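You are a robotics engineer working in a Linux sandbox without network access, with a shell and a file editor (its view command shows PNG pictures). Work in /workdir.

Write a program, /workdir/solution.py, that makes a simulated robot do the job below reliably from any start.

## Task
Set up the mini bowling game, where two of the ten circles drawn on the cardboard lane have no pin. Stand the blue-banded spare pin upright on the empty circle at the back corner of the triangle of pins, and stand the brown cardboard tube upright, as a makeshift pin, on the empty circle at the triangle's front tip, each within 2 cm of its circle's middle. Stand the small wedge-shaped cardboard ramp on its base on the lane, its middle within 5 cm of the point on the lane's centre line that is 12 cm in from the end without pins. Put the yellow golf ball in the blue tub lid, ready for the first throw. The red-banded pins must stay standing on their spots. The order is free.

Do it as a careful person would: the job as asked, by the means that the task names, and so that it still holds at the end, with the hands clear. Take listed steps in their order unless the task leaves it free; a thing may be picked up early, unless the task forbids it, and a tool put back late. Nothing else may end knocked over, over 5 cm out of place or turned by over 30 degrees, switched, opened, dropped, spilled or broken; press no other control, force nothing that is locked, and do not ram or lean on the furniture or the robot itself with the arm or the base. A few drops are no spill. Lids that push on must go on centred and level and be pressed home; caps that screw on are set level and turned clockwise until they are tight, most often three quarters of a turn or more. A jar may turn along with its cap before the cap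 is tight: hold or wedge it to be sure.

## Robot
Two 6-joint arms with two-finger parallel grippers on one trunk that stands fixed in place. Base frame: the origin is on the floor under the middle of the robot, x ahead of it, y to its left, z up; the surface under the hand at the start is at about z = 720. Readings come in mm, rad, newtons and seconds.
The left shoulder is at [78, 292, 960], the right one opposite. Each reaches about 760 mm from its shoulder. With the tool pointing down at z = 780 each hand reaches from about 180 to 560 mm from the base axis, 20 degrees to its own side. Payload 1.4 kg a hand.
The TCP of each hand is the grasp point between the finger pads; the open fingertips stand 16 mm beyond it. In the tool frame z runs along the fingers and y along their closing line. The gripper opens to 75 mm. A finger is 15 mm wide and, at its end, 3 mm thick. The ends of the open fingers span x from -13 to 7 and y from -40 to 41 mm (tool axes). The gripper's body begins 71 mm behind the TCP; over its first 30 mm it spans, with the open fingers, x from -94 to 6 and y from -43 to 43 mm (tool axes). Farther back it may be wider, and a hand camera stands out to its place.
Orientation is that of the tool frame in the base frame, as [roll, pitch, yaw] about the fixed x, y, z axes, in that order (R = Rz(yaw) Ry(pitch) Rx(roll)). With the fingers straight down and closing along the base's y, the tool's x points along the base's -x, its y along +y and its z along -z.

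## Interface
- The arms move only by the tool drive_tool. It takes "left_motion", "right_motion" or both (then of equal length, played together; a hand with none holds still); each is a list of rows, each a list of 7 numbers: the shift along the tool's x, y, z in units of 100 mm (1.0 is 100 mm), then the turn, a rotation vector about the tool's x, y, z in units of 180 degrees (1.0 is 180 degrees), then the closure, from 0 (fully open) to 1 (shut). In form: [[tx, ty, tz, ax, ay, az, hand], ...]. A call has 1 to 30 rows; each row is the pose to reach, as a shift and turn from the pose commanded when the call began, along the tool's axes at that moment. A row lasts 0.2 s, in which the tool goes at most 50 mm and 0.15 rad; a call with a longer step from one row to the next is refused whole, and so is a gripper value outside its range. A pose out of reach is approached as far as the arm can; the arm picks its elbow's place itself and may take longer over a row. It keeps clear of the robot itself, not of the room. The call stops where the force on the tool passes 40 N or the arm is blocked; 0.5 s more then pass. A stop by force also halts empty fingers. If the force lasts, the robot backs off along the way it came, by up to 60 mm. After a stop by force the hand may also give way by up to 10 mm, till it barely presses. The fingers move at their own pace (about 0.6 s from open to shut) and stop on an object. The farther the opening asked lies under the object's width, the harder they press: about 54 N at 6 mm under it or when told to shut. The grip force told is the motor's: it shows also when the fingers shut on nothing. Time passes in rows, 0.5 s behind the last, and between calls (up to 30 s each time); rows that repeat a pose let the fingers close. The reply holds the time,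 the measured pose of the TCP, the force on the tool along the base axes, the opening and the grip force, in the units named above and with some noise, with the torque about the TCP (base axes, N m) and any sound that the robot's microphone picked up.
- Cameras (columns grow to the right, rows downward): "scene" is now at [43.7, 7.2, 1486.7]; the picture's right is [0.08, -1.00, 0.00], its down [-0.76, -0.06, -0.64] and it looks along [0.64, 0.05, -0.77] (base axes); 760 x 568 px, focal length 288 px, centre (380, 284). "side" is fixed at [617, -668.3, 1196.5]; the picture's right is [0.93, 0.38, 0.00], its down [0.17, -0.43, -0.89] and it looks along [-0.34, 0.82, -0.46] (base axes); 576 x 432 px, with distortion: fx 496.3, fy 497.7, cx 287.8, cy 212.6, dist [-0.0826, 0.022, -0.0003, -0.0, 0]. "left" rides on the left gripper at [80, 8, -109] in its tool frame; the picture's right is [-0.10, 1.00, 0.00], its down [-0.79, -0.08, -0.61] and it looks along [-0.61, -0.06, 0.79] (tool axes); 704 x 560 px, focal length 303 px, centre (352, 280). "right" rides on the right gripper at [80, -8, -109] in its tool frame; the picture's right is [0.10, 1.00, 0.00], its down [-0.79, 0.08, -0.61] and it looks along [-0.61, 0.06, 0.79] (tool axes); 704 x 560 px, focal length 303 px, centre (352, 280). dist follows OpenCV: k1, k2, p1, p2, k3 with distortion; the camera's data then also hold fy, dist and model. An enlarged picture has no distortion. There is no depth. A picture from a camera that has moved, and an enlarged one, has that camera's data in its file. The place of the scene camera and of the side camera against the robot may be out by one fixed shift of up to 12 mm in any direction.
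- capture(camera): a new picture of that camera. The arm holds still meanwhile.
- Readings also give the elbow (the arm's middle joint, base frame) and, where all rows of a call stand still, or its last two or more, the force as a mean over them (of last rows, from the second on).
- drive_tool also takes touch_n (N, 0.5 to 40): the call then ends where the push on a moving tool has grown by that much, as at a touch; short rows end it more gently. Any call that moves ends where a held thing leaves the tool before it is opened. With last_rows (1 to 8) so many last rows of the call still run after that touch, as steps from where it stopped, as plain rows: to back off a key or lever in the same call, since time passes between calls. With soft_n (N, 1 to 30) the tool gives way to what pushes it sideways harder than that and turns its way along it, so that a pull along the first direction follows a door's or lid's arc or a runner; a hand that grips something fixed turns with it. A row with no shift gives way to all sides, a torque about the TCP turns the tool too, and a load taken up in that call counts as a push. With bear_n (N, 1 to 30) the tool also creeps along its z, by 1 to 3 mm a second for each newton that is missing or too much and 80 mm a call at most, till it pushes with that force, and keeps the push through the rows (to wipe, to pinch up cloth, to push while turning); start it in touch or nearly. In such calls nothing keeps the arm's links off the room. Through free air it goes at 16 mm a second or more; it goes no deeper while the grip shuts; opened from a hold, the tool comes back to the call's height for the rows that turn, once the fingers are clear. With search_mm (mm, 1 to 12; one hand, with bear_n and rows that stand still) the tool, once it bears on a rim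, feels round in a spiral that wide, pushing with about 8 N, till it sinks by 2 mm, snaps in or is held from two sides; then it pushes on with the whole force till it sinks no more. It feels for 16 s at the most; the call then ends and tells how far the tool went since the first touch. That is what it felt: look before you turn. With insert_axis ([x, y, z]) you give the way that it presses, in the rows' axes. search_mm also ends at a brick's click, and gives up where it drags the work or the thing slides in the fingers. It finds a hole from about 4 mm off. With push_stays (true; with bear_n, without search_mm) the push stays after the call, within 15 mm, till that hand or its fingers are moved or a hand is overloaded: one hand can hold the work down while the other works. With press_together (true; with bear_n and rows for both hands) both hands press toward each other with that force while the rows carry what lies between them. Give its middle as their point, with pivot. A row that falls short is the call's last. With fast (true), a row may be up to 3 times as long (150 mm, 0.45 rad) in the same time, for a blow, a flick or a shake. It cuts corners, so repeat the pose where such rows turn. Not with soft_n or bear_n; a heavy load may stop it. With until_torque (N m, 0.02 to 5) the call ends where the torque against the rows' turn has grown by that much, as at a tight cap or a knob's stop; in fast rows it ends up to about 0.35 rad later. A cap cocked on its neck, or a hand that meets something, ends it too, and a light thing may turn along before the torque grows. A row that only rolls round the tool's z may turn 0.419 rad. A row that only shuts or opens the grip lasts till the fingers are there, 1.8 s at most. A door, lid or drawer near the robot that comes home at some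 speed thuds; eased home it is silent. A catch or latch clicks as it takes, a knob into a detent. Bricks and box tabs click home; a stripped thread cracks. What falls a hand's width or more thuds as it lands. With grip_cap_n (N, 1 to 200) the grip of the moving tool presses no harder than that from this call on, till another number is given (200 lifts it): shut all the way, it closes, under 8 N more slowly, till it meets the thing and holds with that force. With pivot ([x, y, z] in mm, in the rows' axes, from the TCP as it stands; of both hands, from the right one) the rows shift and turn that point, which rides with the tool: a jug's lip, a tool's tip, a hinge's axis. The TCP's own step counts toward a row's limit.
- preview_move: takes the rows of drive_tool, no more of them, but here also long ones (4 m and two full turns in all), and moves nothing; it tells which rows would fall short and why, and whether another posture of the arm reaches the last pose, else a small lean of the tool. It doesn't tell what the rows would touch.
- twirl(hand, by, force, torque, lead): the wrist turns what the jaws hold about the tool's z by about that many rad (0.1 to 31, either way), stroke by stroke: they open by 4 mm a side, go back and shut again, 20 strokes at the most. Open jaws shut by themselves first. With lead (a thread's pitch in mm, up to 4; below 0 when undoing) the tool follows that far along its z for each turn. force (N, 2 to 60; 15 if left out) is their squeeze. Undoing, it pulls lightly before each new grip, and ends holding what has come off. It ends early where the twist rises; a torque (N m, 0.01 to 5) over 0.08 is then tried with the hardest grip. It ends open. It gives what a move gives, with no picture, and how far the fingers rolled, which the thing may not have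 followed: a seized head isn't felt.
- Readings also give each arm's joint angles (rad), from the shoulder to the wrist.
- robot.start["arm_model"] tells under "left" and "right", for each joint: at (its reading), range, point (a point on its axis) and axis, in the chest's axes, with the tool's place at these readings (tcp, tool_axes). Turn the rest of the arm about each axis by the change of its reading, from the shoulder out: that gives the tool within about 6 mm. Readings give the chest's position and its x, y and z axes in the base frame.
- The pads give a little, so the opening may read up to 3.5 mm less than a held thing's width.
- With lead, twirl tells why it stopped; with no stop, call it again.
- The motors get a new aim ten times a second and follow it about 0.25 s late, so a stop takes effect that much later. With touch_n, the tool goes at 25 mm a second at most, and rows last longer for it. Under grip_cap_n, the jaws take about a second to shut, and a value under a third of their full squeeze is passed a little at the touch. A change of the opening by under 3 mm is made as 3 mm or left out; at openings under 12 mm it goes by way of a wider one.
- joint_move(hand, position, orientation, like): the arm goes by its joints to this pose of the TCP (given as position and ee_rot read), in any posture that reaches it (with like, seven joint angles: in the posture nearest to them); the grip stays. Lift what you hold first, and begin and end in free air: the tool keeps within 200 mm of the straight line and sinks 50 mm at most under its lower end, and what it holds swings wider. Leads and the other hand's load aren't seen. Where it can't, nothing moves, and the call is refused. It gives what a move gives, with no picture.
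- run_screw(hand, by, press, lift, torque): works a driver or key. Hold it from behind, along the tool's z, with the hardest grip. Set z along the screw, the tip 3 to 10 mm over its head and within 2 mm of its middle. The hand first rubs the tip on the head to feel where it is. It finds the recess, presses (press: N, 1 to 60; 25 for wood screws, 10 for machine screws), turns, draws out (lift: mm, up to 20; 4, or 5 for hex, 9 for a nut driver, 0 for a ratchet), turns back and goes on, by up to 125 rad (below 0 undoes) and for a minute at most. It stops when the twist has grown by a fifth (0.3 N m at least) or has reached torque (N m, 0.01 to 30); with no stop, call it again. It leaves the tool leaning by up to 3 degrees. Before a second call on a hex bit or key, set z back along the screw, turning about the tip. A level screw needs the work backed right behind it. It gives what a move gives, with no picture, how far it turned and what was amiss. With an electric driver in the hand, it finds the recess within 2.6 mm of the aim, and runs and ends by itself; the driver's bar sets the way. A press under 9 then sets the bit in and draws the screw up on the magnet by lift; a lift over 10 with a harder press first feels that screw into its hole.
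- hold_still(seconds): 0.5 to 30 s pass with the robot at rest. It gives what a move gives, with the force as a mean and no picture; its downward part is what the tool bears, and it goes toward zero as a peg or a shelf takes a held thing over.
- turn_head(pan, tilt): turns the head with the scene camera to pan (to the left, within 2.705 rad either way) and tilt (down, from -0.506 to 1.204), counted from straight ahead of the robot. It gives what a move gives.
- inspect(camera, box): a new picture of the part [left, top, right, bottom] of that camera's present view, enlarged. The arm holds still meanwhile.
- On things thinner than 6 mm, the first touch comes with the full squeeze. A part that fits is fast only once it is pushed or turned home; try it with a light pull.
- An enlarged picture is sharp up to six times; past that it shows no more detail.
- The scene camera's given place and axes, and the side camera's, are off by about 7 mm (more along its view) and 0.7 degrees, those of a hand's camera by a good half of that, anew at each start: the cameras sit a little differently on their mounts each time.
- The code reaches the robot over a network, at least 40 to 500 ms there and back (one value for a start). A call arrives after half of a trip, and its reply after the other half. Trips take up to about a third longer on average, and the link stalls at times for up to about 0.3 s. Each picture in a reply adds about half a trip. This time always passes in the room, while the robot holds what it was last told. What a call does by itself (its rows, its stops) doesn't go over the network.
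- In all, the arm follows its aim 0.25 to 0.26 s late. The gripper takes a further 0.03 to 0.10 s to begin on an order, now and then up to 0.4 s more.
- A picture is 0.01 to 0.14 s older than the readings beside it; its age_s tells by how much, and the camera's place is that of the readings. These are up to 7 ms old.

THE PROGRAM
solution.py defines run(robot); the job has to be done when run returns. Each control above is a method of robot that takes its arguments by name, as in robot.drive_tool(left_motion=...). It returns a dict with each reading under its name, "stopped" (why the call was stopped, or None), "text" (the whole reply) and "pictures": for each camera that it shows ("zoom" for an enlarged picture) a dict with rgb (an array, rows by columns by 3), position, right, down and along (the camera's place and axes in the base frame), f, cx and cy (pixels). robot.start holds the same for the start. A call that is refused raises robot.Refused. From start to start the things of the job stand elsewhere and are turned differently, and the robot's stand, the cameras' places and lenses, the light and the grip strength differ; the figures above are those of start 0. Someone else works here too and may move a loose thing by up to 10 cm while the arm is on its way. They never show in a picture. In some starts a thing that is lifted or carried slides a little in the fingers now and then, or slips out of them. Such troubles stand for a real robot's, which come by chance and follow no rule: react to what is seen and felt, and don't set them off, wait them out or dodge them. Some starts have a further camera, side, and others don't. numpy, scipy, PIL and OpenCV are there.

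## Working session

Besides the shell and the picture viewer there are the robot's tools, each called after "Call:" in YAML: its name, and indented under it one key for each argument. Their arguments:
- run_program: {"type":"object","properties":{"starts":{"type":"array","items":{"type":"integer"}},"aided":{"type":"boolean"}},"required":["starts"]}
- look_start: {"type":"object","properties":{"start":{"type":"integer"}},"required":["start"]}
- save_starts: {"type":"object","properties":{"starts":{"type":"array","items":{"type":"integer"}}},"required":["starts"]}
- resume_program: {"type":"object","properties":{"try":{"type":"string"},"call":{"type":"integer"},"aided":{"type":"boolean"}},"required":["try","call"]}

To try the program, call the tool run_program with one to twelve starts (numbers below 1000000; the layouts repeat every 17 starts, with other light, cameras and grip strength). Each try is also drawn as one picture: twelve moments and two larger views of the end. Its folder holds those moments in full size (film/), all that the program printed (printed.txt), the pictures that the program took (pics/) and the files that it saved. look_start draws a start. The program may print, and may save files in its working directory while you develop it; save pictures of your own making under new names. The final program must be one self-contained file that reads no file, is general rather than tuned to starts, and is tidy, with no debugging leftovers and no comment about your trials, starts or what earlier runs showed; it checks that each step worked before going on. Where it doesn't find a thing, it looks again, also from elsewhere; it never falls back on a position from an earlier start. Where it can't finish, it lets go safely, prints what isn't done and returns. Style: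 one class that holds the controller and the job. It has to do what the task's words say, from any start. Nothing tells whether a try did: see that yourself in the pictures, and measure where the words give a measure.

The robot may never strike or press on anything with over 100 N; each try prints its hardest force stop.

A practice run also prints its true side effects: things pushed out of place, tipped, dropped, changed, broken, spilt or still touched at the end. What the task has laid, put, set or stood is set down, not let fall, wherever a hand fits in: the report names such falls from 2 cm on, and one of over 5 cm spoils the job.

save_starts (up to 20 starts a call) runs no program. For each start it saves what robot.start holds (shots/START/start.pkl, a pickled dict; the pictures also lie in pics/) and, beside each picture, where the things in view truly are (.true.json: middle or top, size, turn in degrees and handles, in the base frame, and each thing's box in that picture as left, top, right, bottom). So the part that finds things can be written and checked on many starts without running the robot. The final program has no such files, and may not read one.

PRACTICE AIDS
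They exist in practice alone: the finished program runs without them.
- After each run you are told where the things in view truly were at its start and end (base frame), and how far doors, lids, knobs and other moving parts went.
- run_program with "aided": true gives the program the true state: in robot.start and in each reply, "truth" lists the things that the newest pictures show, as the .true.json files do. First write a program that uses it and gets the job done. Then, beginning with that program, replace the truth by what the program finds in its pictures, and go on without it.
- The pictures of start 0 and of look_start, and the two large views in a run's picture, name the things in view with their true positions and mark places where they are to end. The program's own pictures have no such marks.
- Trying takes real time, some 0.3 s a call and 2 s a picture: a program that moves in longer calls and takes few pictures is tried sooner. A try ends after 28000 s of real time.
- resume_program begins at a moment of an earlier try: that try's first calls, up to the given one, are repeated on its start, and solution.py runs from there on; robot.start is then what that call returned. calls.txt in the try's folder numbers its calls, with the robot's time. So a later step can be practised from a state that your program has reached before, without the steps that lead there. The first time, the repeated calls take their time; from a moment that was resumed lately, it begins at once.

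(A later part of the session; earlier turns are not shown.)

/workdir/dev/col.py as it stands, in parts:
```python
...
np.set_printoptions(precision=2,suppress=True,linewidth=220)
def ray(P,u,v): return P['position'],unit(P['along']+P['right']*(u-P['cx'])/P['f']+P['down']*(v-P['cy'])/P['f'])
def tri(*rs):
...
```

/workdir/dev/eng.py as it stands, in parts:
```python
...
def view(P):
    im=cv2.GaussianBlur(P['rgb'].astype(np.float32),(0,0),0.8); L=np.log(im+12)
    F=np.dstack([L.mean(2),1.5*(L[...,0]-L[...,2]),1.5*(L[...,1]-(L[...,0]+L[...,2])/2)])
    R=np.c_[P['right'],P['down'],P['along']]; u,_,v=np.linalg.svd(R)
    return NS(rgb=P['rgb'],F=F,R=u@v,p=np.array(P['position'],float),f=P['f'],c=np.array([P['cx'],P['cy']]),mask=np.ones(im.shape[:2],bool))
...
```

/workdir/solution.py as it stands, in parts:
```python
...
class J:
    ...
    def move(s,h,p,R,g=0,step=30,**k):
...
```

View /workdir/dev/t.png

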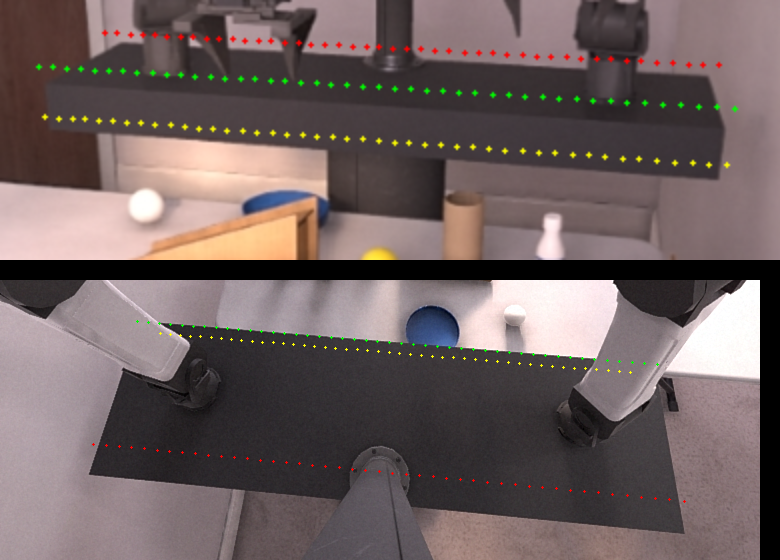

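```bash
mkdir -p /workdir/src; cd /workdir/src; cat > a_geometry.py <<'E'
"""Sets up the mini bowling game: spare pin, cardboard tube, ramp and golf ball.

The things are known by their shapes.  Their outlines are fitted to the head camera's pictures to
map the table, and to the hand cameras' pictures to learn where the fingers truly are and how a
thing sits in them.  Lengths are in mm; a pose is a 4 x 4 matrix; a twist is a shift and a rotation
vector.  The map's frame is the base frame as the head camera sees it.
"""
from itertools import product
from types import SimpleNamespace as Record

import cv2
import numpy as np
from numpy.linalg import inv, norm
from scipy.linalg import block_diag
from scipy.spatial import cKDTree

TABLE = 720.0
X, Y, Z = np.eye(3)
CARD, YELLOW, BLUE, RED, WHITE = range(5)
DIRECTIONS = 8


# ---------------------------------------------------------------- poses

def unit(v):
    return v / np.maximum(norm(v, axis=-1, keepdims=True), 1e-9)


def rotation(vector):
    return cv2.Rodrigues(np.asarray(vector, float))[0]


def rotation_vector(matrix):
    axis = (matrix - matrix.T)[[2, 0, 1], [1, 2, 0]] / 2
    angle = np.arctan2(norm(axis), (np.trace(matrix) - 1) / 2)
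    return unit(axis) * angle if angle < 3 else cv2.Rodrigues(matrix)[0].ravel()


def turn(axis, degrees):
    return rotation(axis * np.radians(degrees))


def pose(place=(0, 0, 0), axes=np.eye(3)):
    matrix = np.eye(4)
    matrix[:3, :3], matrix[:3, 3] = axes, place
    return matrix


def hand_pose(place, heading, tilt, roll=0):
    """Fingers down, then swung by `tilt` degrees toward `heading` and by `roll` to its left."""
    return pose(place, turn(Z, heading) @ turn(X, roll) @ turn(Y, 180 - tilt))


def placed(frame, points):
    return np.asarray(points, float) @ frame[:3, :3].T + frame[:3, 3]


def shifted(frame, shift):
    return pose(frame[:3, 3] + shift, frame[:3, :3])


def motion(twist, pivot):
    """The rigid motion that turns about `pivot` and then shifts."""
    axes = rotation(twist[3:])
    return pose(pivot + twist[:3] - axes @ pivot, axes)


def twisted(frame, twist):
    return motion(twist, frame[:3, 3]) @ frame


def twist_between(start, end):
    return np.r_[end[:3, 3] - start[:3, 3], rotation_vector(end[:3, :3] @ start[:3, :3].T)]


def bearing(vector):
    return np.degrees(np.arctan2(vector[1], vector[0]))


def lean(frame):
    """Degrees between a pose's z axis and the vertical."""
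    return np.degrees(np.arccos(np.clip(frame[2, 2], -1, 1)))


def spread(millimetres, degrees, axes=np.eye(3)):
    """Covariance of a twist, from its deviations along and about the given axes."""
    deviation = np.r_[np.ones(3) * millimetres, np.radians(np.ones(3) * degrees)]
    root = block_diag(axes, axes) * np.maximum(deviation, 1e-4)
    return root @ root.T


# ---------------------------------------------------------------- shapes
# A shape has edges (rows: point, step along the edge, direction of the darker side or zeros),
# a skin (rows: point, colour), and flat faces or a profile of revolution that hide other things.

def line(start, end, step=3.0):
    start, end = np.array(start, float), np.array(end, float)
    count = max(1, round(norm(end - start) / step))
    stride = np.tile((end - start) / count, (count, 1))
    return np.c_[start + stride * (np.arange(count)[:, None] + 0.5), stride, 0 * stride]


def ring(radius, centre, darker=0, step=2.5):
    count = max(6, round(2 * np.pi * radius / step))
    angle = np.arange(count) * 2 * np.pi / count
    out = np.c_[np.cos(angle), np.sin(angle), 0 * angle]
    along = np.cross(Z, out) * 2 * np.pi * radius / count
    return np.c_[out * radius + centre, along, np.tile(Z * darker, (count, 1))]


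def face_points(face, step):
    """Points all over a flat convex polygon."""
    points = []
    for second, third in zip(face[1:-1], face[2:]):
        if norm(np.cross(second - face[0], third - face[0])) > 0:
            count = int(max(norm(second - face[0]), norm(third - face[0])) / step) + 2
            for share in np.linspace(0, 1, count):
                ends = face[0] + share * (np.array([second, third]) - face[0])
                points.append(np.linspace(*ends, int(norm(ends[1] - ends[0]) / step) + 2))
    return thinned(np.vstack(points), step)


def thinned(points, step):
    cells = np.round(points[:, :3] / (0.8 * step)).astype(int)
    return points[np.sort(np.unique(cells, axis=0, return_index=True)[1])]


def slabs(parts, marks=()):
    """A cardboard shape from convex polygons, each drawn out along a vector."""
    faces, edges = [], list(marks)
    for corners, depth in parts:
        front = np.array(corners, float)
        back = front + depth
        faces += [front, back]
        for i in range(len(front)):
            faces.append(np.array([front[i - 1], front[i], back[i], back[i - 1]]))
            edges += [line(front[i - 1], front[i]), line(back[i - 1], back[i])]
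    skin = np.vstack([face_points(face, 4) for face in faces])
    return Record(faces=faces, profile=None, side=None, edges=np.vstack(edges),
                  skin=np.c_[skin, np.full(len(skin), CARD)])


def lathe(profile, rims, colour, bands=(), band_colour=None, floor=None):
    """A shape of revolution from (radius, height) pairs; with a floor it is an open dish."""
    profile = np.array(profile, float)

    def circle(height, **options):
        return ring(np.interp(height, *profile.T[::-1]), Z * height, **options)

    corners = np.insert(profile, 1, 0, axis=1)
    side = np.vstack([line(a, b, 2) for a, b in zip(corners, corners[1:])])
    edges = [ring(radius, Z * height) for radius, height in rims] + [np.zeros((0, 9))]
    heights = np.linspace(0, profile[-1, 1], int(profile[-1, 1] / 4) + 2)
    skin = [(circle(z, step=4), colour) for z in heights
            if not any(low - 3 < z < high + 3 for low, high in bands)]
    for low, high in bands:
        edges += [circle(low, darker=1), circle(high, darker=-1)]
        skin.append((circle((low + high) / 2, step=1), band_colour))
    if floor is not None:
        skin += [(ring(r, Z * floor, step=5), colour) for r in np.arange(3, profile[0, 0], 5)]
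    return Record(faces=[], profile=profile if floor is None else None, side=side,
                  edges=np.vstack(edges),
                  skin=np.vstack([np.c_[rows[:, :3], np.full(len(rows), c)] for rows, c in skin]))


def pin_shape(band_colour):
    profile = [(12.6, 0), (14.6, 6), (15.2, 20), (15.2, 43), (13.4, 52), (10.8, 59), (7.8, 67),
               (9.6, 73.5), (9.1, 85)]
    return lathe(profile, [(12.6, 0), (9.1, 85)], WHITE, [(33.5, 36.3), (38.6, 41.4)], band_colour)


def ball_shape(colour):
    angle = np.linspace(0.02, np.pi - 0.02, 25)
    return lathe(BALL_RADIUS * np.c_[np.sin(angle), 1 - np.cos(angle)], [], colour)


def lane_shape():
    """Its x axis points toward the pins."""
    def wall(y):
        return [(-245, y, 0), (245, y, 0), (245, y, 60), (27, y, 60), (-245, y, 27)]

    back = [(245, -105, 0), (245, 105, 0), (245, 105, 105), (245, -105, 105)]
    floor = [(-245, -102, 0), (242, -102, 0), (242, 102, 0), (-245, 102, 0)]
    marks = [line((-18, -99, LANE_FLOOR), (-18, 99, LANE_FLOOR))]
    marks += [ring(10.8, SPOTS[i]) for i in (FRONT_SPOT, *CORNER_SPOTS)]
    return slabs([(wall(-105), 3 * Y), (wall(105), -3 * Y), (back, -3 * X),
                  (floor, LANE_FLOOR * Z)], marks)


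def ramp_shape():
    """Its x axis points toward the low end."""
    def cheek(y):
        return [(-105, y, 0), (105, y, 0), (105, y, 12), (-105, y, 100.5)]

    wedge = [(-102.5, -25.5, 0), (105, -25.5, 0), (105, -25.5, 3), (-102.5, -25.5, 86)]
    return slabs([(cheek(-28.5), 3 * Y), (cheek(28.5), -3 * Y), (wedge, 51 * Y)])


BALL_RADIUS = 21.3
LANE_FLOOR = 3.0
LID_FLOOR = 3.0
SPOTS = np.array([(60 + 39 * row, 45 * (column - row / 2), LANE_FLOOR)
                  for row in range(4) for column in range(row + 1)])
FRONT_SPOT, CORNER_SPOTS = 0, (6, 9)
RAMP_SPOT = np.array([-245 + 120, 0, LANE_FLOOR])
SHAPES = {
    "lane": lane_shape(),
    "red pin": pin_shape(RED),
    "pin": pin_shape(BLUE),
    "tube": lathe([(21.3, 0), (21.3, 99.6)], [(21.3, 0), (21.3, 99.6), (20, 99.6)], CARD),
    "ramp": ramp_shape(),
    "ball": ball_shape(YELLOW),
    "lid": lathe([(52.3, 0), (54.5, 17)], [(52.3, 0), (54.5, 17)], BLUE, floor=LID_FLOOR),
}

# A finger in the tool frame, as sections: z, x of its back edge, thickness.
FINGER_FRONT = 6.5
FINGER = np.array([(14.8, -2, 2.6), (13, -6, 2.9), (7, -11.5, 3.8), (0, -17.7, 5.1),
                   (-10, -23, 7), (-20, -29, 10.8), (-33, -39, 16), (-50, -62, 23),
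                   (-58, -94, 24), (-71, -94, 24)])


def finger_outline(opening):
    """The edges of both fingers that the hand camera sees against the table."""
    edges = []
    for side in (-1, 1):
        outer = [(FINGER_FRONT, side * (opening / 2 + t), z) for z, _, t in FINGER[:8]]
        inner = [(x, side * opening / 2, z) for z, x, _ in FINGER[:7]]
        corners = outer[::-1] + [(FINGER_FRONT, side * opening / 2, FINGER[0, 0])] + inner
        edges += [line(a, b, 1) for a, b in zip(corners, corners[1:])]
    return Record(faces=[], profile=None, side=None, edges=np.vstack(edges), skin=np.zeros((0, 4)))


def gripper_blocks(opening):
    """Fingers and gripper body as pairs of rectangles, each pair bounding a convex block."""
    def rectangle(x, y, z):
        return np.array([(x[0], y[0], z), (x[1], y[0], z), (x[1], y[1], z), (x[0], y[1], z)], float)

    blocks = [(rectangle((-94, 7), (-43, 43), -60), rectangle((-94, 7), (-43, 43), -101))]
    for side in (-1, 1):
        sections = [rectangle((x, FINGER_FRONT), side * (opening / 2 + np.array([0, t])), z)
                    for z, x, t in FINGER]
        blocks += zip(sections, sections[1:])
    return blocks


def hand_points(opening):
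    """Points on the gripper, the wrist and the hand camera, in the tool frame."""
    points = [line(*pair, 5)[:, :3] for a, b in gripper_blocks(opening)
              for section in np.linspace(a, b, int(norm(a[0] - b[0]) / 6) + 2)
              for pair in zip(section, np.roll(section, 1, axis=0))]
    points += [ring(33, (-44, 0, z), step=10)[:, :3] for z in range(-200, -100, 10)]
    points += [ring(22, (86, 0, z), step=6)[:, :3] for z in (-132, -124, -116, -108, -100)]
    points.append(line((-10, 0, -117), (86, 0, -117), 6)[:, :3])
    return thinned(np.vstack(points), 4)


def body(kind, frame):
    return Record(kind=kind, shape=SHAPES[kind], pose=frame)


def skin_of(thing, frame=None):
    return placed(thing.pose if frame is None else frame, thing.shape.skin[:, :3])


def outline(shape, eye):
    """A shape's edges, with its silhouette as seen from `eye` (in the shape's frame)."""
    if shape.side is None:
        return shape.edges
    radius, _, height, widening, _, rise = shape.side.T[:6]
    cosine = (radius - widening / rise * (height - eye[2])) / max(norm(eye[:2]), 1e-3)
    rows = [shape.edges]
    for side in (-1, 1):
        angle = np.arctan2(eye[1], eye[0]) + side * np.arccos(np.clip(cosine, -1, 1))
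        out = np.c_[np.cos(angle), np.sin(angle)]
        rows.append(np.c_[out * radius[:, None], height, out * widening[:, None], rise,
                          np.zeros((len(out), 3))][np.abs(cosine) < 1])
    return np.vstack(rows)


def hidden_by(shape, eye, points):
    """Which points the shape hides from `eye` (all in the shape's frame)."""
    distance, rays = norm(points - eye, axis=1), unit(points - eye)
    hidden = np.zeros(len(points), bool)
    for face in shape.faces:
        normal = unit(np.cross(face[1] - face[0], face[2] - face[1]))
        reach = (face[0] - eye) @ normal / (rays @ normal + 1e-12)
        near = np.flatnonzero((reach > 0) & (reach < distance - 0.7) & ~hidden)
        inward = unit(np.cross(normal, np.roll(face, -1, axis=0) - face))
        hits = eye + rays[near] * reach[near, None]
        hidden[near] = (hits @ inward.T - (face * inward).sum(1) > -0.02).all(1)
    if shape.profile is not None:
        radii, heights = shape.profile.T
        middle = Z * heights[-1] / 2 - eye
        closest = rays @ middle
        chord = radii.max() ** 2 + heights[-1] ** 2 / 4 - middle @ middle + closest ** 2
        near = np.flatnonzero(chord > 0)
        enter = closest[near] - np.sqrt(chord[near])
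        leave = np.minimum(2 * closest[near] - enter, distance[near] - 1)
        hits = eye + rays[near, None] * np.linspace(enter, leave, 32).T[..., None]
        bound = np.interp(hits[..., 2], heights, radii - 0.5, left=0, right=0)
        hidden[near] = (leave > enter) & (norm(hits[..., :2], axis=2) < bound).any(1)
    return hidden


def resting_poses(kind):
    """The ways in which a thing can rest on a level top at the origin, the usual one first."""
    if kind in ("lane", "ramp"):
        step = 5 if kind == "lane" else 7.5
        return [[pose(axes=turn(Z, yaw)) for yaw in np.arange(0, 360, step)]]
    ways = [[pose()]]
    if kind in ("pin", "tube"):
        radius, height = SHAPES[kind].profile.max(0)
        lying = pose((-height / 2, 0, radius), turn(Y, 90))
        ways.append([pose(axes=turn(Z, yaw)) @ lying
                     for yaw in range(0, 360 if kind == "pin" else 180, 12)])
    return ways


E
cat > b_vision.py <<'E'
# ---------------------------------------------------------------- vision

def camera_pose(picture):
    left, _, right = np.linalg.svd(np.c_[picture["right"], picture["down"], picture["along"]])
    return pose(picture["position"], left @ right)


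def make_view(picture, frame):
    """A picture as brightness and two white-balanced colour channels, with its camera."""
    rgb = np.log(cv2.GaussianBlur(np.asarray(picture["rgb"], np.float32), (0, 0), 0.8) + 12)
    red, green, blue = rgb.transpose(2, 0, 1)
    image = np.dstack([rgb.mean(2), red - blue, green - (red + blue) / 2])
    lit = image[::3, ::3][image[::3, ::3, 0] > np.median(image[..., 0]) - 0.3][:, 1:]
    grey = np.zeros(2)
    for radius in (0.3, 0.15):
        near = lit[norm(lit - grey, axis=1) < radius]
        grey = np.median(near, axis=0) if len(near) else grey
    image[..., 1:] -= grey
    _, warmth, greenness = image.transpose(2, 0, 1)
    colours = [(warmth > 0.14) & (greenness < 0.25), (warmth > 0.4) & (greenness > 0.25),
               warmth < -0.1, warmth > 0.1, np.abs(warmth) < 0.2]
    image[..., 1:] *= 1.5
    grain = np.median(norm(image[2::4, ::4] - image[:-2:4, ::4], axis=2)) / 2
    return Record(image=image, colours=np.array(colours), grain=max(0.008, 2 * grain), gaps=None,
                  pose=frame, focal=picture["f"], centre=np.array([picture["cx"], picture["cy"]]),
                  free=np.ones(image.shape[:2], bool))


def project(view, points):
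    """Pixels and depths of points."""
    local = (points - view.pose[:3, 3]) @ view.pose[:3, :3]
    depth = np.maximum(local[..., 2], 1e-3)
    return view.centre + view.focal * local[..., :2] / depth[..., None], depth


def lookup(view, points):
    """Rows and columns of points in the picture, and whether they can be seen there."""
    pixels, depth = project(view, points)
    inner = np.clip(pixels, 3, np.array(view.free.shape[::-1]) - 4)
    columns, rows = np.moveaxis(inner.astype(int), -1, 0)
    return rows, columns, (inner == pixels).all(-1) & (depth > 20) & view.free[rows, columns]


def mask_gripper(view, tool, opening):
    covered = np.zeros(view.free.shape, np.uint8)
    for block in gripper_blocks(opening):
        pixels = project(view, placed(tool, np.vstack(block)))[0]
        cv2.fillConvexPoly(covered, cv2.convexHull(np.clip(pixels, -5e3, 5e3).astype(np.int32)), 1)
    view.free = cv2.dilate(covered, np.ones((9, 9), np.uint8)) == 0


def in_sight(view, points, things):
    seen = np.flatnonzero(lookup(view, points)[2])
    for thing in things:
        back = inv(thing.pose)
        eye = placed(back, view.pose[:3, 3])
        seen = seen[~hidden_by(thing.shape, eye, placed(back, points[seen]))]
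    return seen


def visible_edges(view, things, others=()):
    """For each thing, the rows of its outline that neither the things nor the others hide."""
    rows = [outline(t.shape, placed(inv(t.pose), view.pose[:3, 3])) for t in things]
    points = np.vstack([placed(t.pose, r[:, :3]) for t, r in zip(things, rows)])
    seen = np.zeros(len(points), bool)
    seen[in_sight(view, points, [*things, *others])] = True
    return [r[s] for r, s in zip(rows, np.split(seen, np.cumsum([len(r) for r in rows])))]


def trace(view, things, edges):
    """Where the edges lie in the picture, and how they move there when their points move."""
    rows = np.vstack([(e.reshape(-1, 3, 3) @ t.pose[:3, :3].T + [t.pose[:3, 3], 0 * Z, 0 * Z])
                      for t, e in zip(things, edges)])
    points = rows[:, 0]
    pixels, depth = project(view, points)
    along, darker = (project(view, points + rows[:, i])[0] - pixels for i in (1, 2))
    normal = unit(along[:, ::-1] * (-1, 1))
    outward = (normal * (pixels - view.centre)).sum(1) / view.focal
    return Record(points=points, pixels=pixels, normal=normal, scale=view.focal / depth,
                  pull=np.c_[normal, -outward] * (view.focal / depth)[:, None] @ view.pose[:3, :3].T,
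                  darker=np.sign((darker * normal).sum(1)),
                  length=np.minimum(norm(along, axis=1), 4),
                  owner=np.repeat(np.arange(len(things)), [len(e) for e in edges]))


def nearest_edges(view, traced, reach):
    """Offsets (pixels) to the likeliest edge across each traced point, and its strength (0 to 1)."""
    span = int(min(2.5 * reach.max(), 45)) + 3
    offsets = np.arange(-span, span + 1)
    across = traced.pixels[:, None] - 0.5 + traced.normal[:, None] * offsets[:, None]
    along = traced.normal[:, None, ::-1] * (1, -1)
    profile = sum(cv2.remap(view.image, (across + along * side).astype(np.float32), None,
                            cv2.INTER_LINEAR, borderMode=cv2.BORDER_REPLICATE)
                  for side in (-1.5, 0, 1.5)) / 3
    change = (profile[:, 2:] - profile[:, :-2]) / 2
    slope = norm(change, axis=2) * (change[..., 0] * traced.darker[:, None] <= 0)
    before, at, after, offsets = slope[:, :-2], slope[:, 1:-1], slope[:, 2:], offsets[2:-2]
    strength = np.clip((at - view.grain) / 0.04, 0, 1) * (at > before) * (at >= after)
    merit = strength * np.exp(-0.5 * (offsets / reach[:, None]) ** 2)
    best = np.arange(len(at)), merit.argmax(1)
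    bend = np.minimum(before[best] - 2 * at[best] + after[best], -1e-6)
    fine = np.clip((before[best] - after[best]) / bend / 2, -0.5, 0.5)
    return offsets[best[1]] + fine, strength[best]


def fit(view, things, movers, others=()):
    """Moves the camera or the things until the outlines lie on the picture's edges.

    Each mover is (members that move as one, pivot, covariance of their twist); a member is a thing
    or the view.  Returns each mover's twist, and the covariance of them all.
    """
    prior = block_diag(*[mover[2] for mover in movers])
    information = total_information = inv(prior)
    total = np.zeros(len(prior))
    for stage, slack in enumerate((1, 0.8, 0.6, 0.4, 0.3, 0.2, 0.1, 0, 0)):
        if stage in (0, 4):
            edges = visible_edges(view, things, others)
        traced = trace(view, things, edges)
        if not len(traced.points):
            break
        jacobian = []
        for (members, pivot, _), twist in zip(movers, total.reshape(-1, 6)):
            moved = np.array([any(t is m for m in members) for t in things])[traced.owner]
            sign = moved - 1.0 * any(m is view for m in members)
            lever = traced.points - pivot - twist[:3]
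            jacobian.append(sign[:, None] * np.c_[traced.pull, np.cross(lever, traced.pull)])
        jacobian = np.hstack(jacobian)
        doubt = np.sqrt(((jacobian @ prior) * jacobian).sum(1))
        reach = np.hypot(1.2 + 0.25 * traced.scale, slack * np.minimum(doubt, 18))
        offset, strength = nearest_edges(view, traced, reach)
        step = np.zeros(len(prior))
        for _ in range(4):
            miss = (offset - jacobian @ step) / (0.7 * reach)
            weight = strength * traced.length / (12 * reach ** 2 * (1 + miss ** 2) ** 2)
            total_information = information + jacobian.T @ (jacobian * weight[:, None])
            step = np.linalg.solve(total_information,
                                   jacobian.T @ (weight * offset) - information @ total)
        for (members, pivot, _), twist, change in zip(movers, total.reshape(-1, 6),
                                                      step.reshape(-1, 6)):
            for member in members:
                member.pose = motion(change, pivot + twist[:3]) @ member.pose
        total += step
    return total.reshape(-1, 6), inv(total_information)


def agreement(view, things, others=()):
    """For each thing: the share of its outline that the picture bears out, and its length (px)."""
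    traced = trace(view, things, visible_edges(view, things, others))
    if not len(traced.points):
        return np.zeros(len(things)), np.zeros(len(things))
    reach = 1.2 + 0.5 * traced.scale
    offset, strength = nearest_edges(view, traced, reach)
    borne_out = np.minimum(3 * strength, 1) * (np.abs(offset) < reach)
    length = np.bincount(traced.owner, traced.length, len(things))
    share = np.bincount(traced.owner, traced.length * borne_out, len(things)) / (length + 1e-6)
    for i, thing in enumerate(things):
        share[i] *= colour_match(view, thing, [*things, *others])
    return share, length


def colour_match(view, thing, things):
    """How well a thing's colours are found where it should be, going by the worst of them."""
    worst = 1.0
    for colour in np.unique(thing.shape.skin[:, 3]).astype(int):
        points = placed(thing.pose, sample(thing.shape.skin[thing.shape.skin[:, 3] == colour], 80)[:, :3])
        rows, columns, _ = lookup(view, points[in_sight(view, points, things)])
        if len(rows) > 4:
            worst = min(worst, view.colours[colour, rows, columns].mean() / 0.6)
    return worst


def sample(rows, count):
    return rows[np.random.default_rng(0).permutation(len(rows))[:count]]


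def gap_maps(view):
    """Distances (px) to the nearest pixel of each colour, then to an edge of each direction."""
    if view.gaps is None:
        right, down = (cv2.Sobel(view.image, cv2.CV_32F, *order) / 8 for order in ((1, 0), (0, 1)))
        tensor = ((right + 1j * down) ** 2).sum(2)
        slope = np.sqrt(np.abs(tensor)).astype(np.float32)
        crest = (slope > 2 * view.grain) & (slope > 0.7 * cv2.dilate(slope, np.ones((3, 3))))
        facing = [np.cos(np.angle(tensor) - 2 * np.pi * k / DIRECTIONS) > 0.75
                  for k in range(DIRECTIONS)]
        view.gaps = np.array([cv2.distanceTransform((~layer).astype(np.uint8), cv2.DIST_L2, 3)
                              for layer in [*view.colours, *(crest & f for f in facing)]])
    return view.gaps


def closeness(view, points, layers, motions, tolerance):
    """For each motion, how near the moved points come to what their layers of gap_maps() mark."""
    if not len(points):
        return np.ones(len(motions))
    moved = points @ motions[:, :3, :3].transpose(0, 2, 1) + motions[:, None, :3, 3]
    rows, columns, seen = lookup(view, moved)
    near = np.exp(-0.5 * (np.minimum(gap_maps(view)[layers, rows, columns], 99) / tolerance) ** 2)
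    return np.where(seen, near, 0.35).mean(1)


def rough_match(view, things, motions, tolerance, count=120):
    """For each motion of the things, a coarse measure of how they would fit the picture."""
    traced = trace(view, things, visible_edges(view, things))
    chosen = sample(np.arange(len(traced.points)), count)
    angle = np.arctan2(*traced.normal[chosen].T[::-1])
    layers = len(view.colours) + np.round(angle / np.pi * DIRECTIONS).astype(int) % DIRECTIONS
    skin = np.vstack([np.c_[placed(t.pose, part[:, :3]), part[:, 3]]
                      for t in things for part in [sample(t.shape.skin, 30)]])
    skin = skin[lookup(view, skin[:, :3])[2]]
    return (closeness(view, traced.points[chosen], layers, motions, tolerance)
            * closeness(view, skin[:, :3], skin[:, 3].astype(int), motions, tolerance))


def leaders(scores, keys, count):
    """Indices of the best scores whose keys lie more than 1 apart."""
    scores, chosen = np.array(scores, float), []
    while len(chosen) < count and len(scores) and scores.max() > 0:
        chosen.append(scores.argmax())
        scores[norm(keys - keys[chosen[-1]], axis=1) <= 1] = 0
    return chosen


def twist_grid(axes, *steps):
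    """Twists over all combinations of six ranges (mm, then degrees) along the given axes."""
    grid = np.array(list(product(*[np.atleast_1d(s) for s in steps])), float)
    return np.c_[grid[:, :3] @ axes.T, np.radians(grid[:, 3:]) @ axes.T]


def refit(view, thing, twists, pivot, doubt, others=(), tolerance=4, tries=3):
    """Fits one thing from where it is and from the likeliest twists; returns the best agreement."""
    motions = np.array([motion(twist, pivot) for twist in twists])
    scores = rough_match(view, [thing], motions, tolerance)
    starts = motions[leaders(scores, twists * [0.2, 0.2, 0.2, 15, 15, 15], tries)]
    results = []
    for start in [np.eye(4), *starts]:
        trial = Record(shape=thing.shape, pose=start @ thing.pose)
        fit(view, [trial], [([trial], placed(start, pivot), doubt)], others)
        results.append((agreement(view, [trial], others)[0][0], trial.pose))
    share, thing.pose = max(results, key=lambda result: result[0])
    return share


def search(view, kind, poses, places, others=()):
    """The best (agreement, thing) over resting poses at places, clear of the other things."""
    skin = SHAPES[kind].skin
    skin = sample(skin[skin[:, 3] == skin[:, 3].min()], 16)
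    shifts = np.tile(np.eye(4), (len(places), 1, 1))
    shifts[:, :3, 3] = places
    tolerance = (9 if kind == "lane" else 5) * view.focal / np.median(project(view, places)[1])
    frames, scores = [], []
    for rest in poses:
        coloured = closeness(view, placed(rest, skin[:, :3]), skin[:, 3].astype(int), shifts,
                             1.5 * tolerance) > 0.8
        tiles = np.floor(places[:, :2] / 160) @ (1, 100)
        for tile in np.unique(tiles[coloured]):
            group = shifts[coloured & (tiles == tile)]
            middle = group[len(group) // 2]
            score = rough_match(view, [body(kind, middle @ rest)], group @ inv(middle), tolerance)
            for i in np.argsort(-score)[:5]:
                frames.append(group[i] @ rest)
                scores.append(score[i])
    best = 0, None
    if frames:
        keys = np.array([placed(frame, [60 * X, 60 * Z]).ravel() for frame in frames]) / 25
        for i in leaders(scores, keys, 8):
            trial = body(kind, frames[i])
            if not any(overlap(trial, other) for other in others):
                sway = spread((6, 6, 3 if kind != "lane" else 12), (0, 0, 4))
                fit(view, [trial], [([trial], skin_of(trial).mean(0), sway)], others)
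                share, length = agreement(view, [trial], others)
                if length[0] > 60 and share[0] > best[0]:
                    best = share[0], trial
    return best


def overlap(thing, other):
    """Whether two things stand on much the same place."""
    if {thing.kind, other.kind} & {"lane", "lid"}:
        return False
    return norm(skin_of(thing).mean(0)[:2] - skin_of(other).mean(0)[:2]) < 22


E
cd ../dev; cat > t1.py <<'E'
import pickle,time,numpy as np
exec(open('../src/a_geometry.py').read()+open('../src/b_vision.py').read())
np.set_printoptions(precision=1,suppress=True,linewidth=200)
log=pickle.load(open('../runs/002_start0/log.pkl','rb'))
P=log[4][3]['pictures']['zoom']; t=time.time(); V=make_view(P,camera_pose(P)); print(V.grain,time.time()-t,{k:(len(s.skin),len(s.edges)) for k,s in SHAPES.items()},len(hand_points(50)))
found=[]
for kind in ('lane','ramp','tube','pin','ball','lid'):
  for way in resting_poses(kind):
    st=12 if kind=='lane' else 6
    places=np.array(list(product(np.arange(170,800,st),np.arange(-400,450,st),[TABLE])),float)
    t=time.time(); q,b=search(V,kind,way,places,found); print(kind,len(way),'%.2f'%q,b and (b.pose[:3,3],bearing(b.pose[:,0])),'%.1fs'%(time.time()-t))
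    if way[0][2,2]>.9: keep=b
  found.append(keep)
E
python3 t1.py
```

```text
0.015875764 0.4592747688293457 {'lane': (29762, 2911), 'red pin': (559, 207), 'pin': (559, 207), 'tube': (858, 158), 'ramp': (8919, 1082), 'ball': (292, 0), 'lid': (826, 268)} 2113
lane 72 0.87 (array([615.2, 129.7, 708. ]), np.float64(89.65494332779029)) 13.3s
ramp 48 0.81 (array([426.5, -68. , 717.2]), np.float64(89.88434561960642)) 10.6s
tube 1 0.86 (array([397.6, 183.4, 719.2]), np.float64(0.00013163613150902784)) 0.6s
tube 15 0.70 (array([590. , 211.2, 741.3]), np.float64(-69.0490046190616)) 2.7s
pin 1 0.16 (array([288.4, -43.2, 720.4]), np.float64(-0.0002055330455023749)) 0.4s
pin 30 0.27 (array([774.6, 284.6, 735.3]), np.float64(83.96456499990116)) 2.5s
ball 1 0.00 None 0.1sTraceback (most recent call last):
  File "/workdir/dev/t1.py", line 11, in <module>
    t=time.time(); q,b=search(V,kind,way,places,found); print(kind,len(way),'%.2f'%q,b and (b.pose[:3,3],bearing(b.pose[:,0])),'%.1fs'%(time.time()-t))
                       ~~~~~~^^^^^^^^^^^^^^^^^^^^^^^^^
  File "<string>", line 585, in search
  File "<string>", line 585, in <genexpr>
  File "<string>", line 596, in overlap
AttributeError: 'NoneType' object has no attribute 'kind'
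```

```bash
cd /workdir; ls; ls src dev runs; cat src/a_geometry.py
```

```text
dev
pics
runs
shots
solution.py
src
start0
dev:
beam.py
bp.py
col.py
eng.py
f1.pkl
f1.py
f2.pkl
f2.py
f3.py
fr.py
grid.py
kin.py
m_left0.png
m_left1.png
m_right0.png
m_right1.png
m_scene0.png
m_scene1.png
m_side0.png
m_side1.png
mont.py
reach.py
summ.py
t.png
t1.py
tips.pkl
tips.py
tips2.py

runs:
002_start0
003_start0

src:
a_geometry.py
b_vision.py
"""Sets up the mini bowling game: spare pin, cardboard tube, ramp and golf ball.

The things are known by their shapes.  Their outlines are fitted to the head camera's pictures to
map the table, and to the hand cameras' pictures to learn where the fingers truly are and how a
thing sits in them.  Lengths are in mm; a pose is a 4 x 4 matrix; a twist is a shift and a rotation
vector.  The map's frame is the base frame as the head camera sees it.
"""
from itertools import product
from types import SimpleNamespace as Record

import cv2
import numpy as np
from numpy.linalg import inv, norm
from scipy.linalg import block_diag
from scipy.spatial import cKDTree

TABLE = 720.0
X, Y, Z = np.eye(3)
CARD, YELLOW, BLUE, RED, WHITE = range(5)
DIRECTIONS = 8


# ---------------------------------------------------------------- poses

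def unit(v):
    return v / np.maximum(norm(v, axis=-1, keepdims=True), 1e-9)


def rotation(vector):
    return cv2.Rodrigues(np.asarray(vector, float))[0]


def rotation_vector(matrix):
    axis = (matrix - matrix.T)[[2, 0, 1], [1, 2, 0]] / 2
    angle = np.arctan2(norm(axis), (np.trace(matrix) - 1) / 2)
    return unit(axis) * angle if angle < 3 else cv2.Rodrigues(matrix)[0].ravel()


def turn(axis, degrees):
    return rotation(axis * np.radians(degrees))


def pose(place=(0, 0, 0), axes=np.eye(3)):
    matrix = np.eye(4)
    matrix[:3, :3], matrix[:3, 3] = axes, place
    return matrix


def hand_pose(place, heading, tilt, roll=0):
    """Fingers down, then swung by `tilt` degrees toward `heading` and by `roll` to its left."""
    return pose(place, turn(Z, heading) @ turn(X, roll) @ turn(Y, 180 - tilt))


def placed(frame, points):
    return np.asarray(points, float) @ frame[:3, :3].T + frame[:3, 3]


def shifted(frame, shift):
    return pose(frame[:3, 3] + shift, frame[:3, :3])


def motion(twist, pivot):
    """The rigid motion that turns about `pivot` and then shifts."""
    axes = rotation(twist[3:])
    return pose(pivot + twist[:3] - axes @ pivot, axes)


def twisted(frame, twist):
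    return motion(twist, frame[:3, 3]) @ frame


def twist_between(start, end):
    return np.r_[end[:3, 3] - start[:3, 3], rotation_vector(end[:3, :3] @ start[:3, :3].T)]


def bearing(vector):
    return np.degrees(np.arctan2(vector[1], vector[0]))


def lean(frame):
    """Degrees between a pose's z axis and the vertical."""
    return np.degrees(np.arccos(np.clip(frame[2, 2], -1, 1)))


def spread(millimetres, degrees, axes=np.eye(3)):
    """Covariance of a twist, from its deviations along and about the given axes."""
    deviation = np.r_[np.ones(3) * millimetres, np.radians(np.ones(3) * degrees)]
    root = block_diag(axes, axes) * np.maximum(deviation, 1e-4)
    return root @ root.T


# ---------------------------------------------------------------- shapes
# A shape has edges (rows: point, step along the edge, direction of the darker side or zeros),
# a skin (rows: point, colour), and flat faces or a profile of revolution that hide other things.

def line(start, end, step=3.0):
    start, end = np.array(start, float), np.array(end, float)
    count = max(1, round(norm(end - start) / step))
    stride = np.tile((end - start) / count, (count, 1))
    return np.c_[start + stride * (np.arange(count)[:, None] + 0.5), stride, 0 * stride]


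def ring(radius, centre, darker=0, step=2.5):
    count = max(6, round(2 * np.pi * radius / step))
    angle = np.arange(count) * 2 * np.pi / count
    out = np.c_[np.cos(angle), np.sin(angle), 0 * angle]
    along = np.cross(Z, out) * 2 * np.pi * radius / count
    return np.c_[out * radius + centre, along, np.tile(Z * darker, (count, 1))]


def face_points(face, step):
    """Points all over a flat convex polygon."""
    points = []
    for second, third in zip(face[1:-1], face[2:]):
        if norm(np.cross(second - face[0], third - face[0])) > 0:
            count = int(max(norm(second - face[0]), norm(third - face[0])) / step) + 2
            for share in np.linspace(0, 1, count):
                ends = face[0] + share * (np.array([second, third]) - face[0])
                points.append(np.linspace(*ends, int(norm(ends[1] - ends[0]) / step) + 2))
    return thinned(np.vstack(points), step)


def thinned(points, step):
    cells = np.round(points[:, :3] / (0.8 * step)).astype(int)
    return points[np.sort(np.unique(cells, axis=0, return_index=True)[1])]


def slabs(parts, marks=()):
    """A cardboard shape from convex polygons, each drawn out along a vector."""
    faces, edges = [], list(marks)
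    for corners, depth in parts:
        front = np.array(corners, float)
        back = front + depth
        faces += [front, back]
        for i in range(len(front)):
            faces.append(np.array([front[i - 1], front[i], back[i], back[i - 1]]))
            edges += [line(front[i - 1], front[i]), line(back[i - 1], back[i])]
    skin = np.vstack([face_points(face, 4) for face in faces])
    return Record(faces=faces, profile=None, side=None, edges=np.vstack(edges),
                  skin=np.c_[skin, np.full(len(skin), CARD)])


def lathe(profile, rims, colour, bands=(), band_colour=None, floor=None):
    """A shape of revolution from (radius, height) pairs; with a floor it is an open dish."""
    profile = np.array(profile, float)

    def circle(height, **options):
        return ring(np.interp(height, *profile.T[::-1]), Z * height, **options)

    corners = np.insert(profile, 1, 0, axis=1)
    side = np.vstack([line(a, b, 2) for a, b in zip(corners, corners[1:])])
    edges = [ring(radius, Z * height) for radius, height in rims] + [np.zeros((0, 9))]
    heights = np.linspace(0, profile[-1, 1], int(profile[-1, 1] / 4) + 2)
    skin = [(circle(z, step=4), colour) for z in heights
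            if not any(low - 3 < z < high + 3 for low, high in bands)]
    for low, high in bands:
        edges += [circle(low, darker=1), circle(high, darker=-1)]
        skin.append((circle((low + high) / 2, step=1), band_colour))
    if floor is not None:
        skin += [(ring(r, Z * floor, step=5), colour) for r in np.arange(3, profile[0, 0], 5)]
    return Record(faces=[], profile=profile if floor is None else None, side=side,
                  edges=np.vstack(edges),
                  skin=np.vstack([np.c_[rows[:, :3], np.full(len(rows), c)] for rows, c in skin]))


def pin_shape(band_colour):
    profile = [(12.6, 0), (14.6, 6), (15.2, 20), (15.2, 43), (13.4, 52), (10.8, 59), (7.8, 67),
               (9.6, 73.5), (9.1, 85)]
    return lathe(profile, [(12.6, 0), (9.1, 85)], WHITE, [(33.5, 36.3), (38.6, 41.4)], band_colour)


def ball_shape(colour):
    angle = np.linspace(0.02, np.pi - 0.02, 25)
    return lathe(BALL_RADIUS * np.c_[np.sin(angle), 1 - np.cos(angle)], [], colour)


def lane_shape():
    """Its x axis points toward the pins."""
    def wall(y):
        return [(-245, y, 0), (245, y, 0), (245, y, 60), (27, y, 60), (-245, y, 27)]

    back = [(245, -105, 0), (245, 105, 0), (245, 105, 105), (245, -105, 105)]
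    floor = [(-245, -102, 0), (242, -102, 0), (242, 102, 0), (-245, 102, 0)]
    marks = [line((-18, -99, LANE_FLOOR), (-18, 99, LANE_FLOOR))]
    marks += [ring(10.8, SPOTS[i]) for i in (FRONT_SPOT, *CORNER_SPOTS)]
    return slabs([(wall(-105), 3 * Y), (wall(105), -3 * Y), (back, -3 * X),
                  (floor, LANE_FLOOR * Z)], marks)


def ramp_shape():
    """Its x axis points toward the low end."""
    def cheek(y):
        return [(-105, y, 0), (105, y, 0), (105, y, 12), (-105, y, 100.5)]

    wedge = [(-102.5, -25.5, 0), (105, -25.5, 0), (105, -25.5, 3), (-102.5, -25.5, 86)]
    return slabs([(cheek(-28.5), 3 * Y), (cheek(28.5), -3 * Y), (wedge, 51 * Y)])


BALL_RADIUS = 21.3
LANE_FLOOR = 3.0
LID_FLOOR = 3.0
SPOTS = np.array([(60 + 39 * row, 45 * (column - row / 2), LANE_FLOOR)
                  for row in range(4) for column in range(row + 1)])
FRONT_SPOT, CORNER_SPOTS = 0, (6, 9)
RAMP_SPOT = np.array([-245 + 120, 0, LANE_FLOOR])
SHAPES = {
    "lane": lane_shape(),
    "red pin": pin_shape(RED),
    "pin": pin_shape(BLUE),
    "tube": lathe([(21.3, 0), (21.3, 99.6)], [(21.3, 0), (21.3, 99.6), (20, 99.6)], CARD),
    "ramp": ramp_shape(),
    "ball": ball_shape(YELLOW),
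    "lid": lathe([(52.3, 0), (54.5, 17)], [(52.3, 0), (54.5, 17)], BLUE, floor=LID_FLOOR),
}

# A finger in the tool frame, as sections: z, x of its back edge, thickness.
FINGER_FRONT = 6.5
FINGER = np.array([(14.8, -2, 2.6), (13, -6, 2.9), (7, -11.5, 3.8), (0, -17.7, 5.1),
                   (-10, -23, 7), (-20, -29, 10.8), (-33, -39, 16), (-50, -62, 23),
                   (-58, -94, 24), (-71, -94, 24)])


def finger_outline(opening):
    """The edges of both fingers that the hand camera sees against the table."""
    edges = []
    for side in (-1, 1):
        outer = [(FINGER_FRONT, side * (opening / 2 + t), z) for z, _, t in FINGER[:8]]
        inner = [(x, side * opening / 2, z) for z, x, _ in FINGER[:7]]
        corners = outer[::-1] + [(FINGER_FRONT, side * opening / 2, FINGER[0, 0])] + inner
        edges += [line(a, b, 1) for a, b in zip(corners, corners[1:])]
    return Record(faces=[], profile=None, side=None, edges=np.vstack(edges), skin=np.zeros((0, 4)))


def gripper_blocks(opening):
    """Fingers and gripper body as pairs of rectangles, each pair bounding a convex block."""
    def rectangle(x, y, z):
        return np.array([(x[0], y[0], z), (x[1], y[0], z), (x[1], y[1], z), (x[0], y[1], z)], float)

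    blocks = [(rectangle((-94, 7), (-43, 43), -60), rectangle((-94, 7), (-43, 43), -101))]
    for side in (-1, 1):
        sections = [rectangle((x, FINGER_FRONT), side * (opening / 2 + np.array([0, t])), z)
                    for z, x, t in FINGER]
        blocks += zip(sections, sections[1:])
    return blocks


def hand_points(opening):
    """Points on the gripper, the wrist and the hand camera, in the tool frame."""
    points = [line(*pair, 5)[:, :3] for a, b in gripper_blocks(opening)
              for section in np.linspace(a, b, int(norm(a[0] - b[0]) / 6) + 2)
              for pair in zip(section, np.roll(section, 1, axis=0))]
    points += [ring(33, (-44, 0, z), step=10)[:, :3] for z in range(-200, -100, 10)]
    points += [ring(22, (86, 0, z), step=6)[:, :3] for z in (-132, -124, -116, -108, -100)]
    points.append(line((-10, 0, -117), (86, 0, -117), 6)[:, :3])
    return thinned(np.vstack(points), 4)


def body(kind, frame):
    return Record(kind=kind, shape=SHAPES[kind], pose=frame)


def skin_of(thing, frame=None):
    return placed(thing.pose if frame is None else frame, thing.shape.skin[:, :3])


def outline(shape, eye):
    """A shape's edges, with its silhouette as seen from `eye` (in the shape's frame)."""
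    if shape.side is None:
        return shape.edges
    radius, _, height, widening, _, rise = shape.side.T[:6]
    cosine = (radius - widening / rise * (height - eye[2])) / max(norm(eye[:2]), 1e-3)
    rows = [shape.edges]
    for side in (-1, 1):
        angle = np.arctan2(eye[1], eye[0]) + side * np.arccos(np.clip(cosine, -1, 1))
        out = np.c_[np.cos(angle), np.sin(angle)]
        rows.append(np.c_[out * radius[:, None], height, out * widening[:, None], rise,
                          np.zeros((len(out), 3))][np.abs(cosine) < 1])
    return np.vstack(rows)


def hidden_by(shape, eye, points):
    """Which points the shape hides from `eye` (all in the shape's frame)."""
    distance, rays = norm(points - eye, axis=1), unit(points - eye)
    hidden = np.zeros(len(points), bool)
    for face in shape.faces:
        normal = unit(np.cross(face[1] - face[0], face[2] - face[1]))
        reach = (face[0] - eye) @ normal / (rays @ normal + 1e-12)
        near = np.flatnonzero((reach > 0) & (reach < distance - 0.7) & ~hidden)
        inward = unit(np.cross(normal, np.roll(face, -1, axis=0) - face))
        hits = eye + rays[near] * reach[near, None]
        hidden[near] = (hits @ inward.T - (face * inward).sum(1) > -0.02).all(1)
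    if shape.profile is not None:
        radii, heights = shape.profile.T
        middle = Z * heights[-1] / 2 - eye
        closest = rays @ middle
        chord = radii.max() ** 2 + heights[-1] ** 2 / 4 - middle @ middle + closest ** 2
        near = np.flatnonzero(chord > 0)
        enter = closest[near] - np.sqrt(chord[near])
        leave = np.minimum(2 * closest[near] - enter, distance[near] - 1)
        hits = eye + rays[near, None] * np.linspace(enter, leave, 32).T[..., None]
        bound = np.interp(hits[..., 2], heights, radii - 0.5, left=0, right=0)
        hidden[near] = (leave > enter) & (norm(hits[..., :2], axis=2) < bound).any(1)
    return hidden


def resting_poses(kind):
    """The ways in which a thing can rest on a level top at the origin, the usual one first."""
    if kind in ("lane", "ramp"):
        step = 5 if kind == "lane" else 7.5
        return [[pose(axes=turn(Z, yaw)) for yaw in np.arange(0, 360, step)]]
    ways = [[pose()]]
    if kind in ("pin", "tube"):
        radius, height = SHAPES[kind].profile.max(0)
        lying = pose((-height / 2, 0, radius), turn(Y, 90))
        ways.append([pose(axes=turn(Z, yaw)) @ lying
                     for yaw in range(0, 360 if kind == "pin" else 180, 12)])
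    return ways
```

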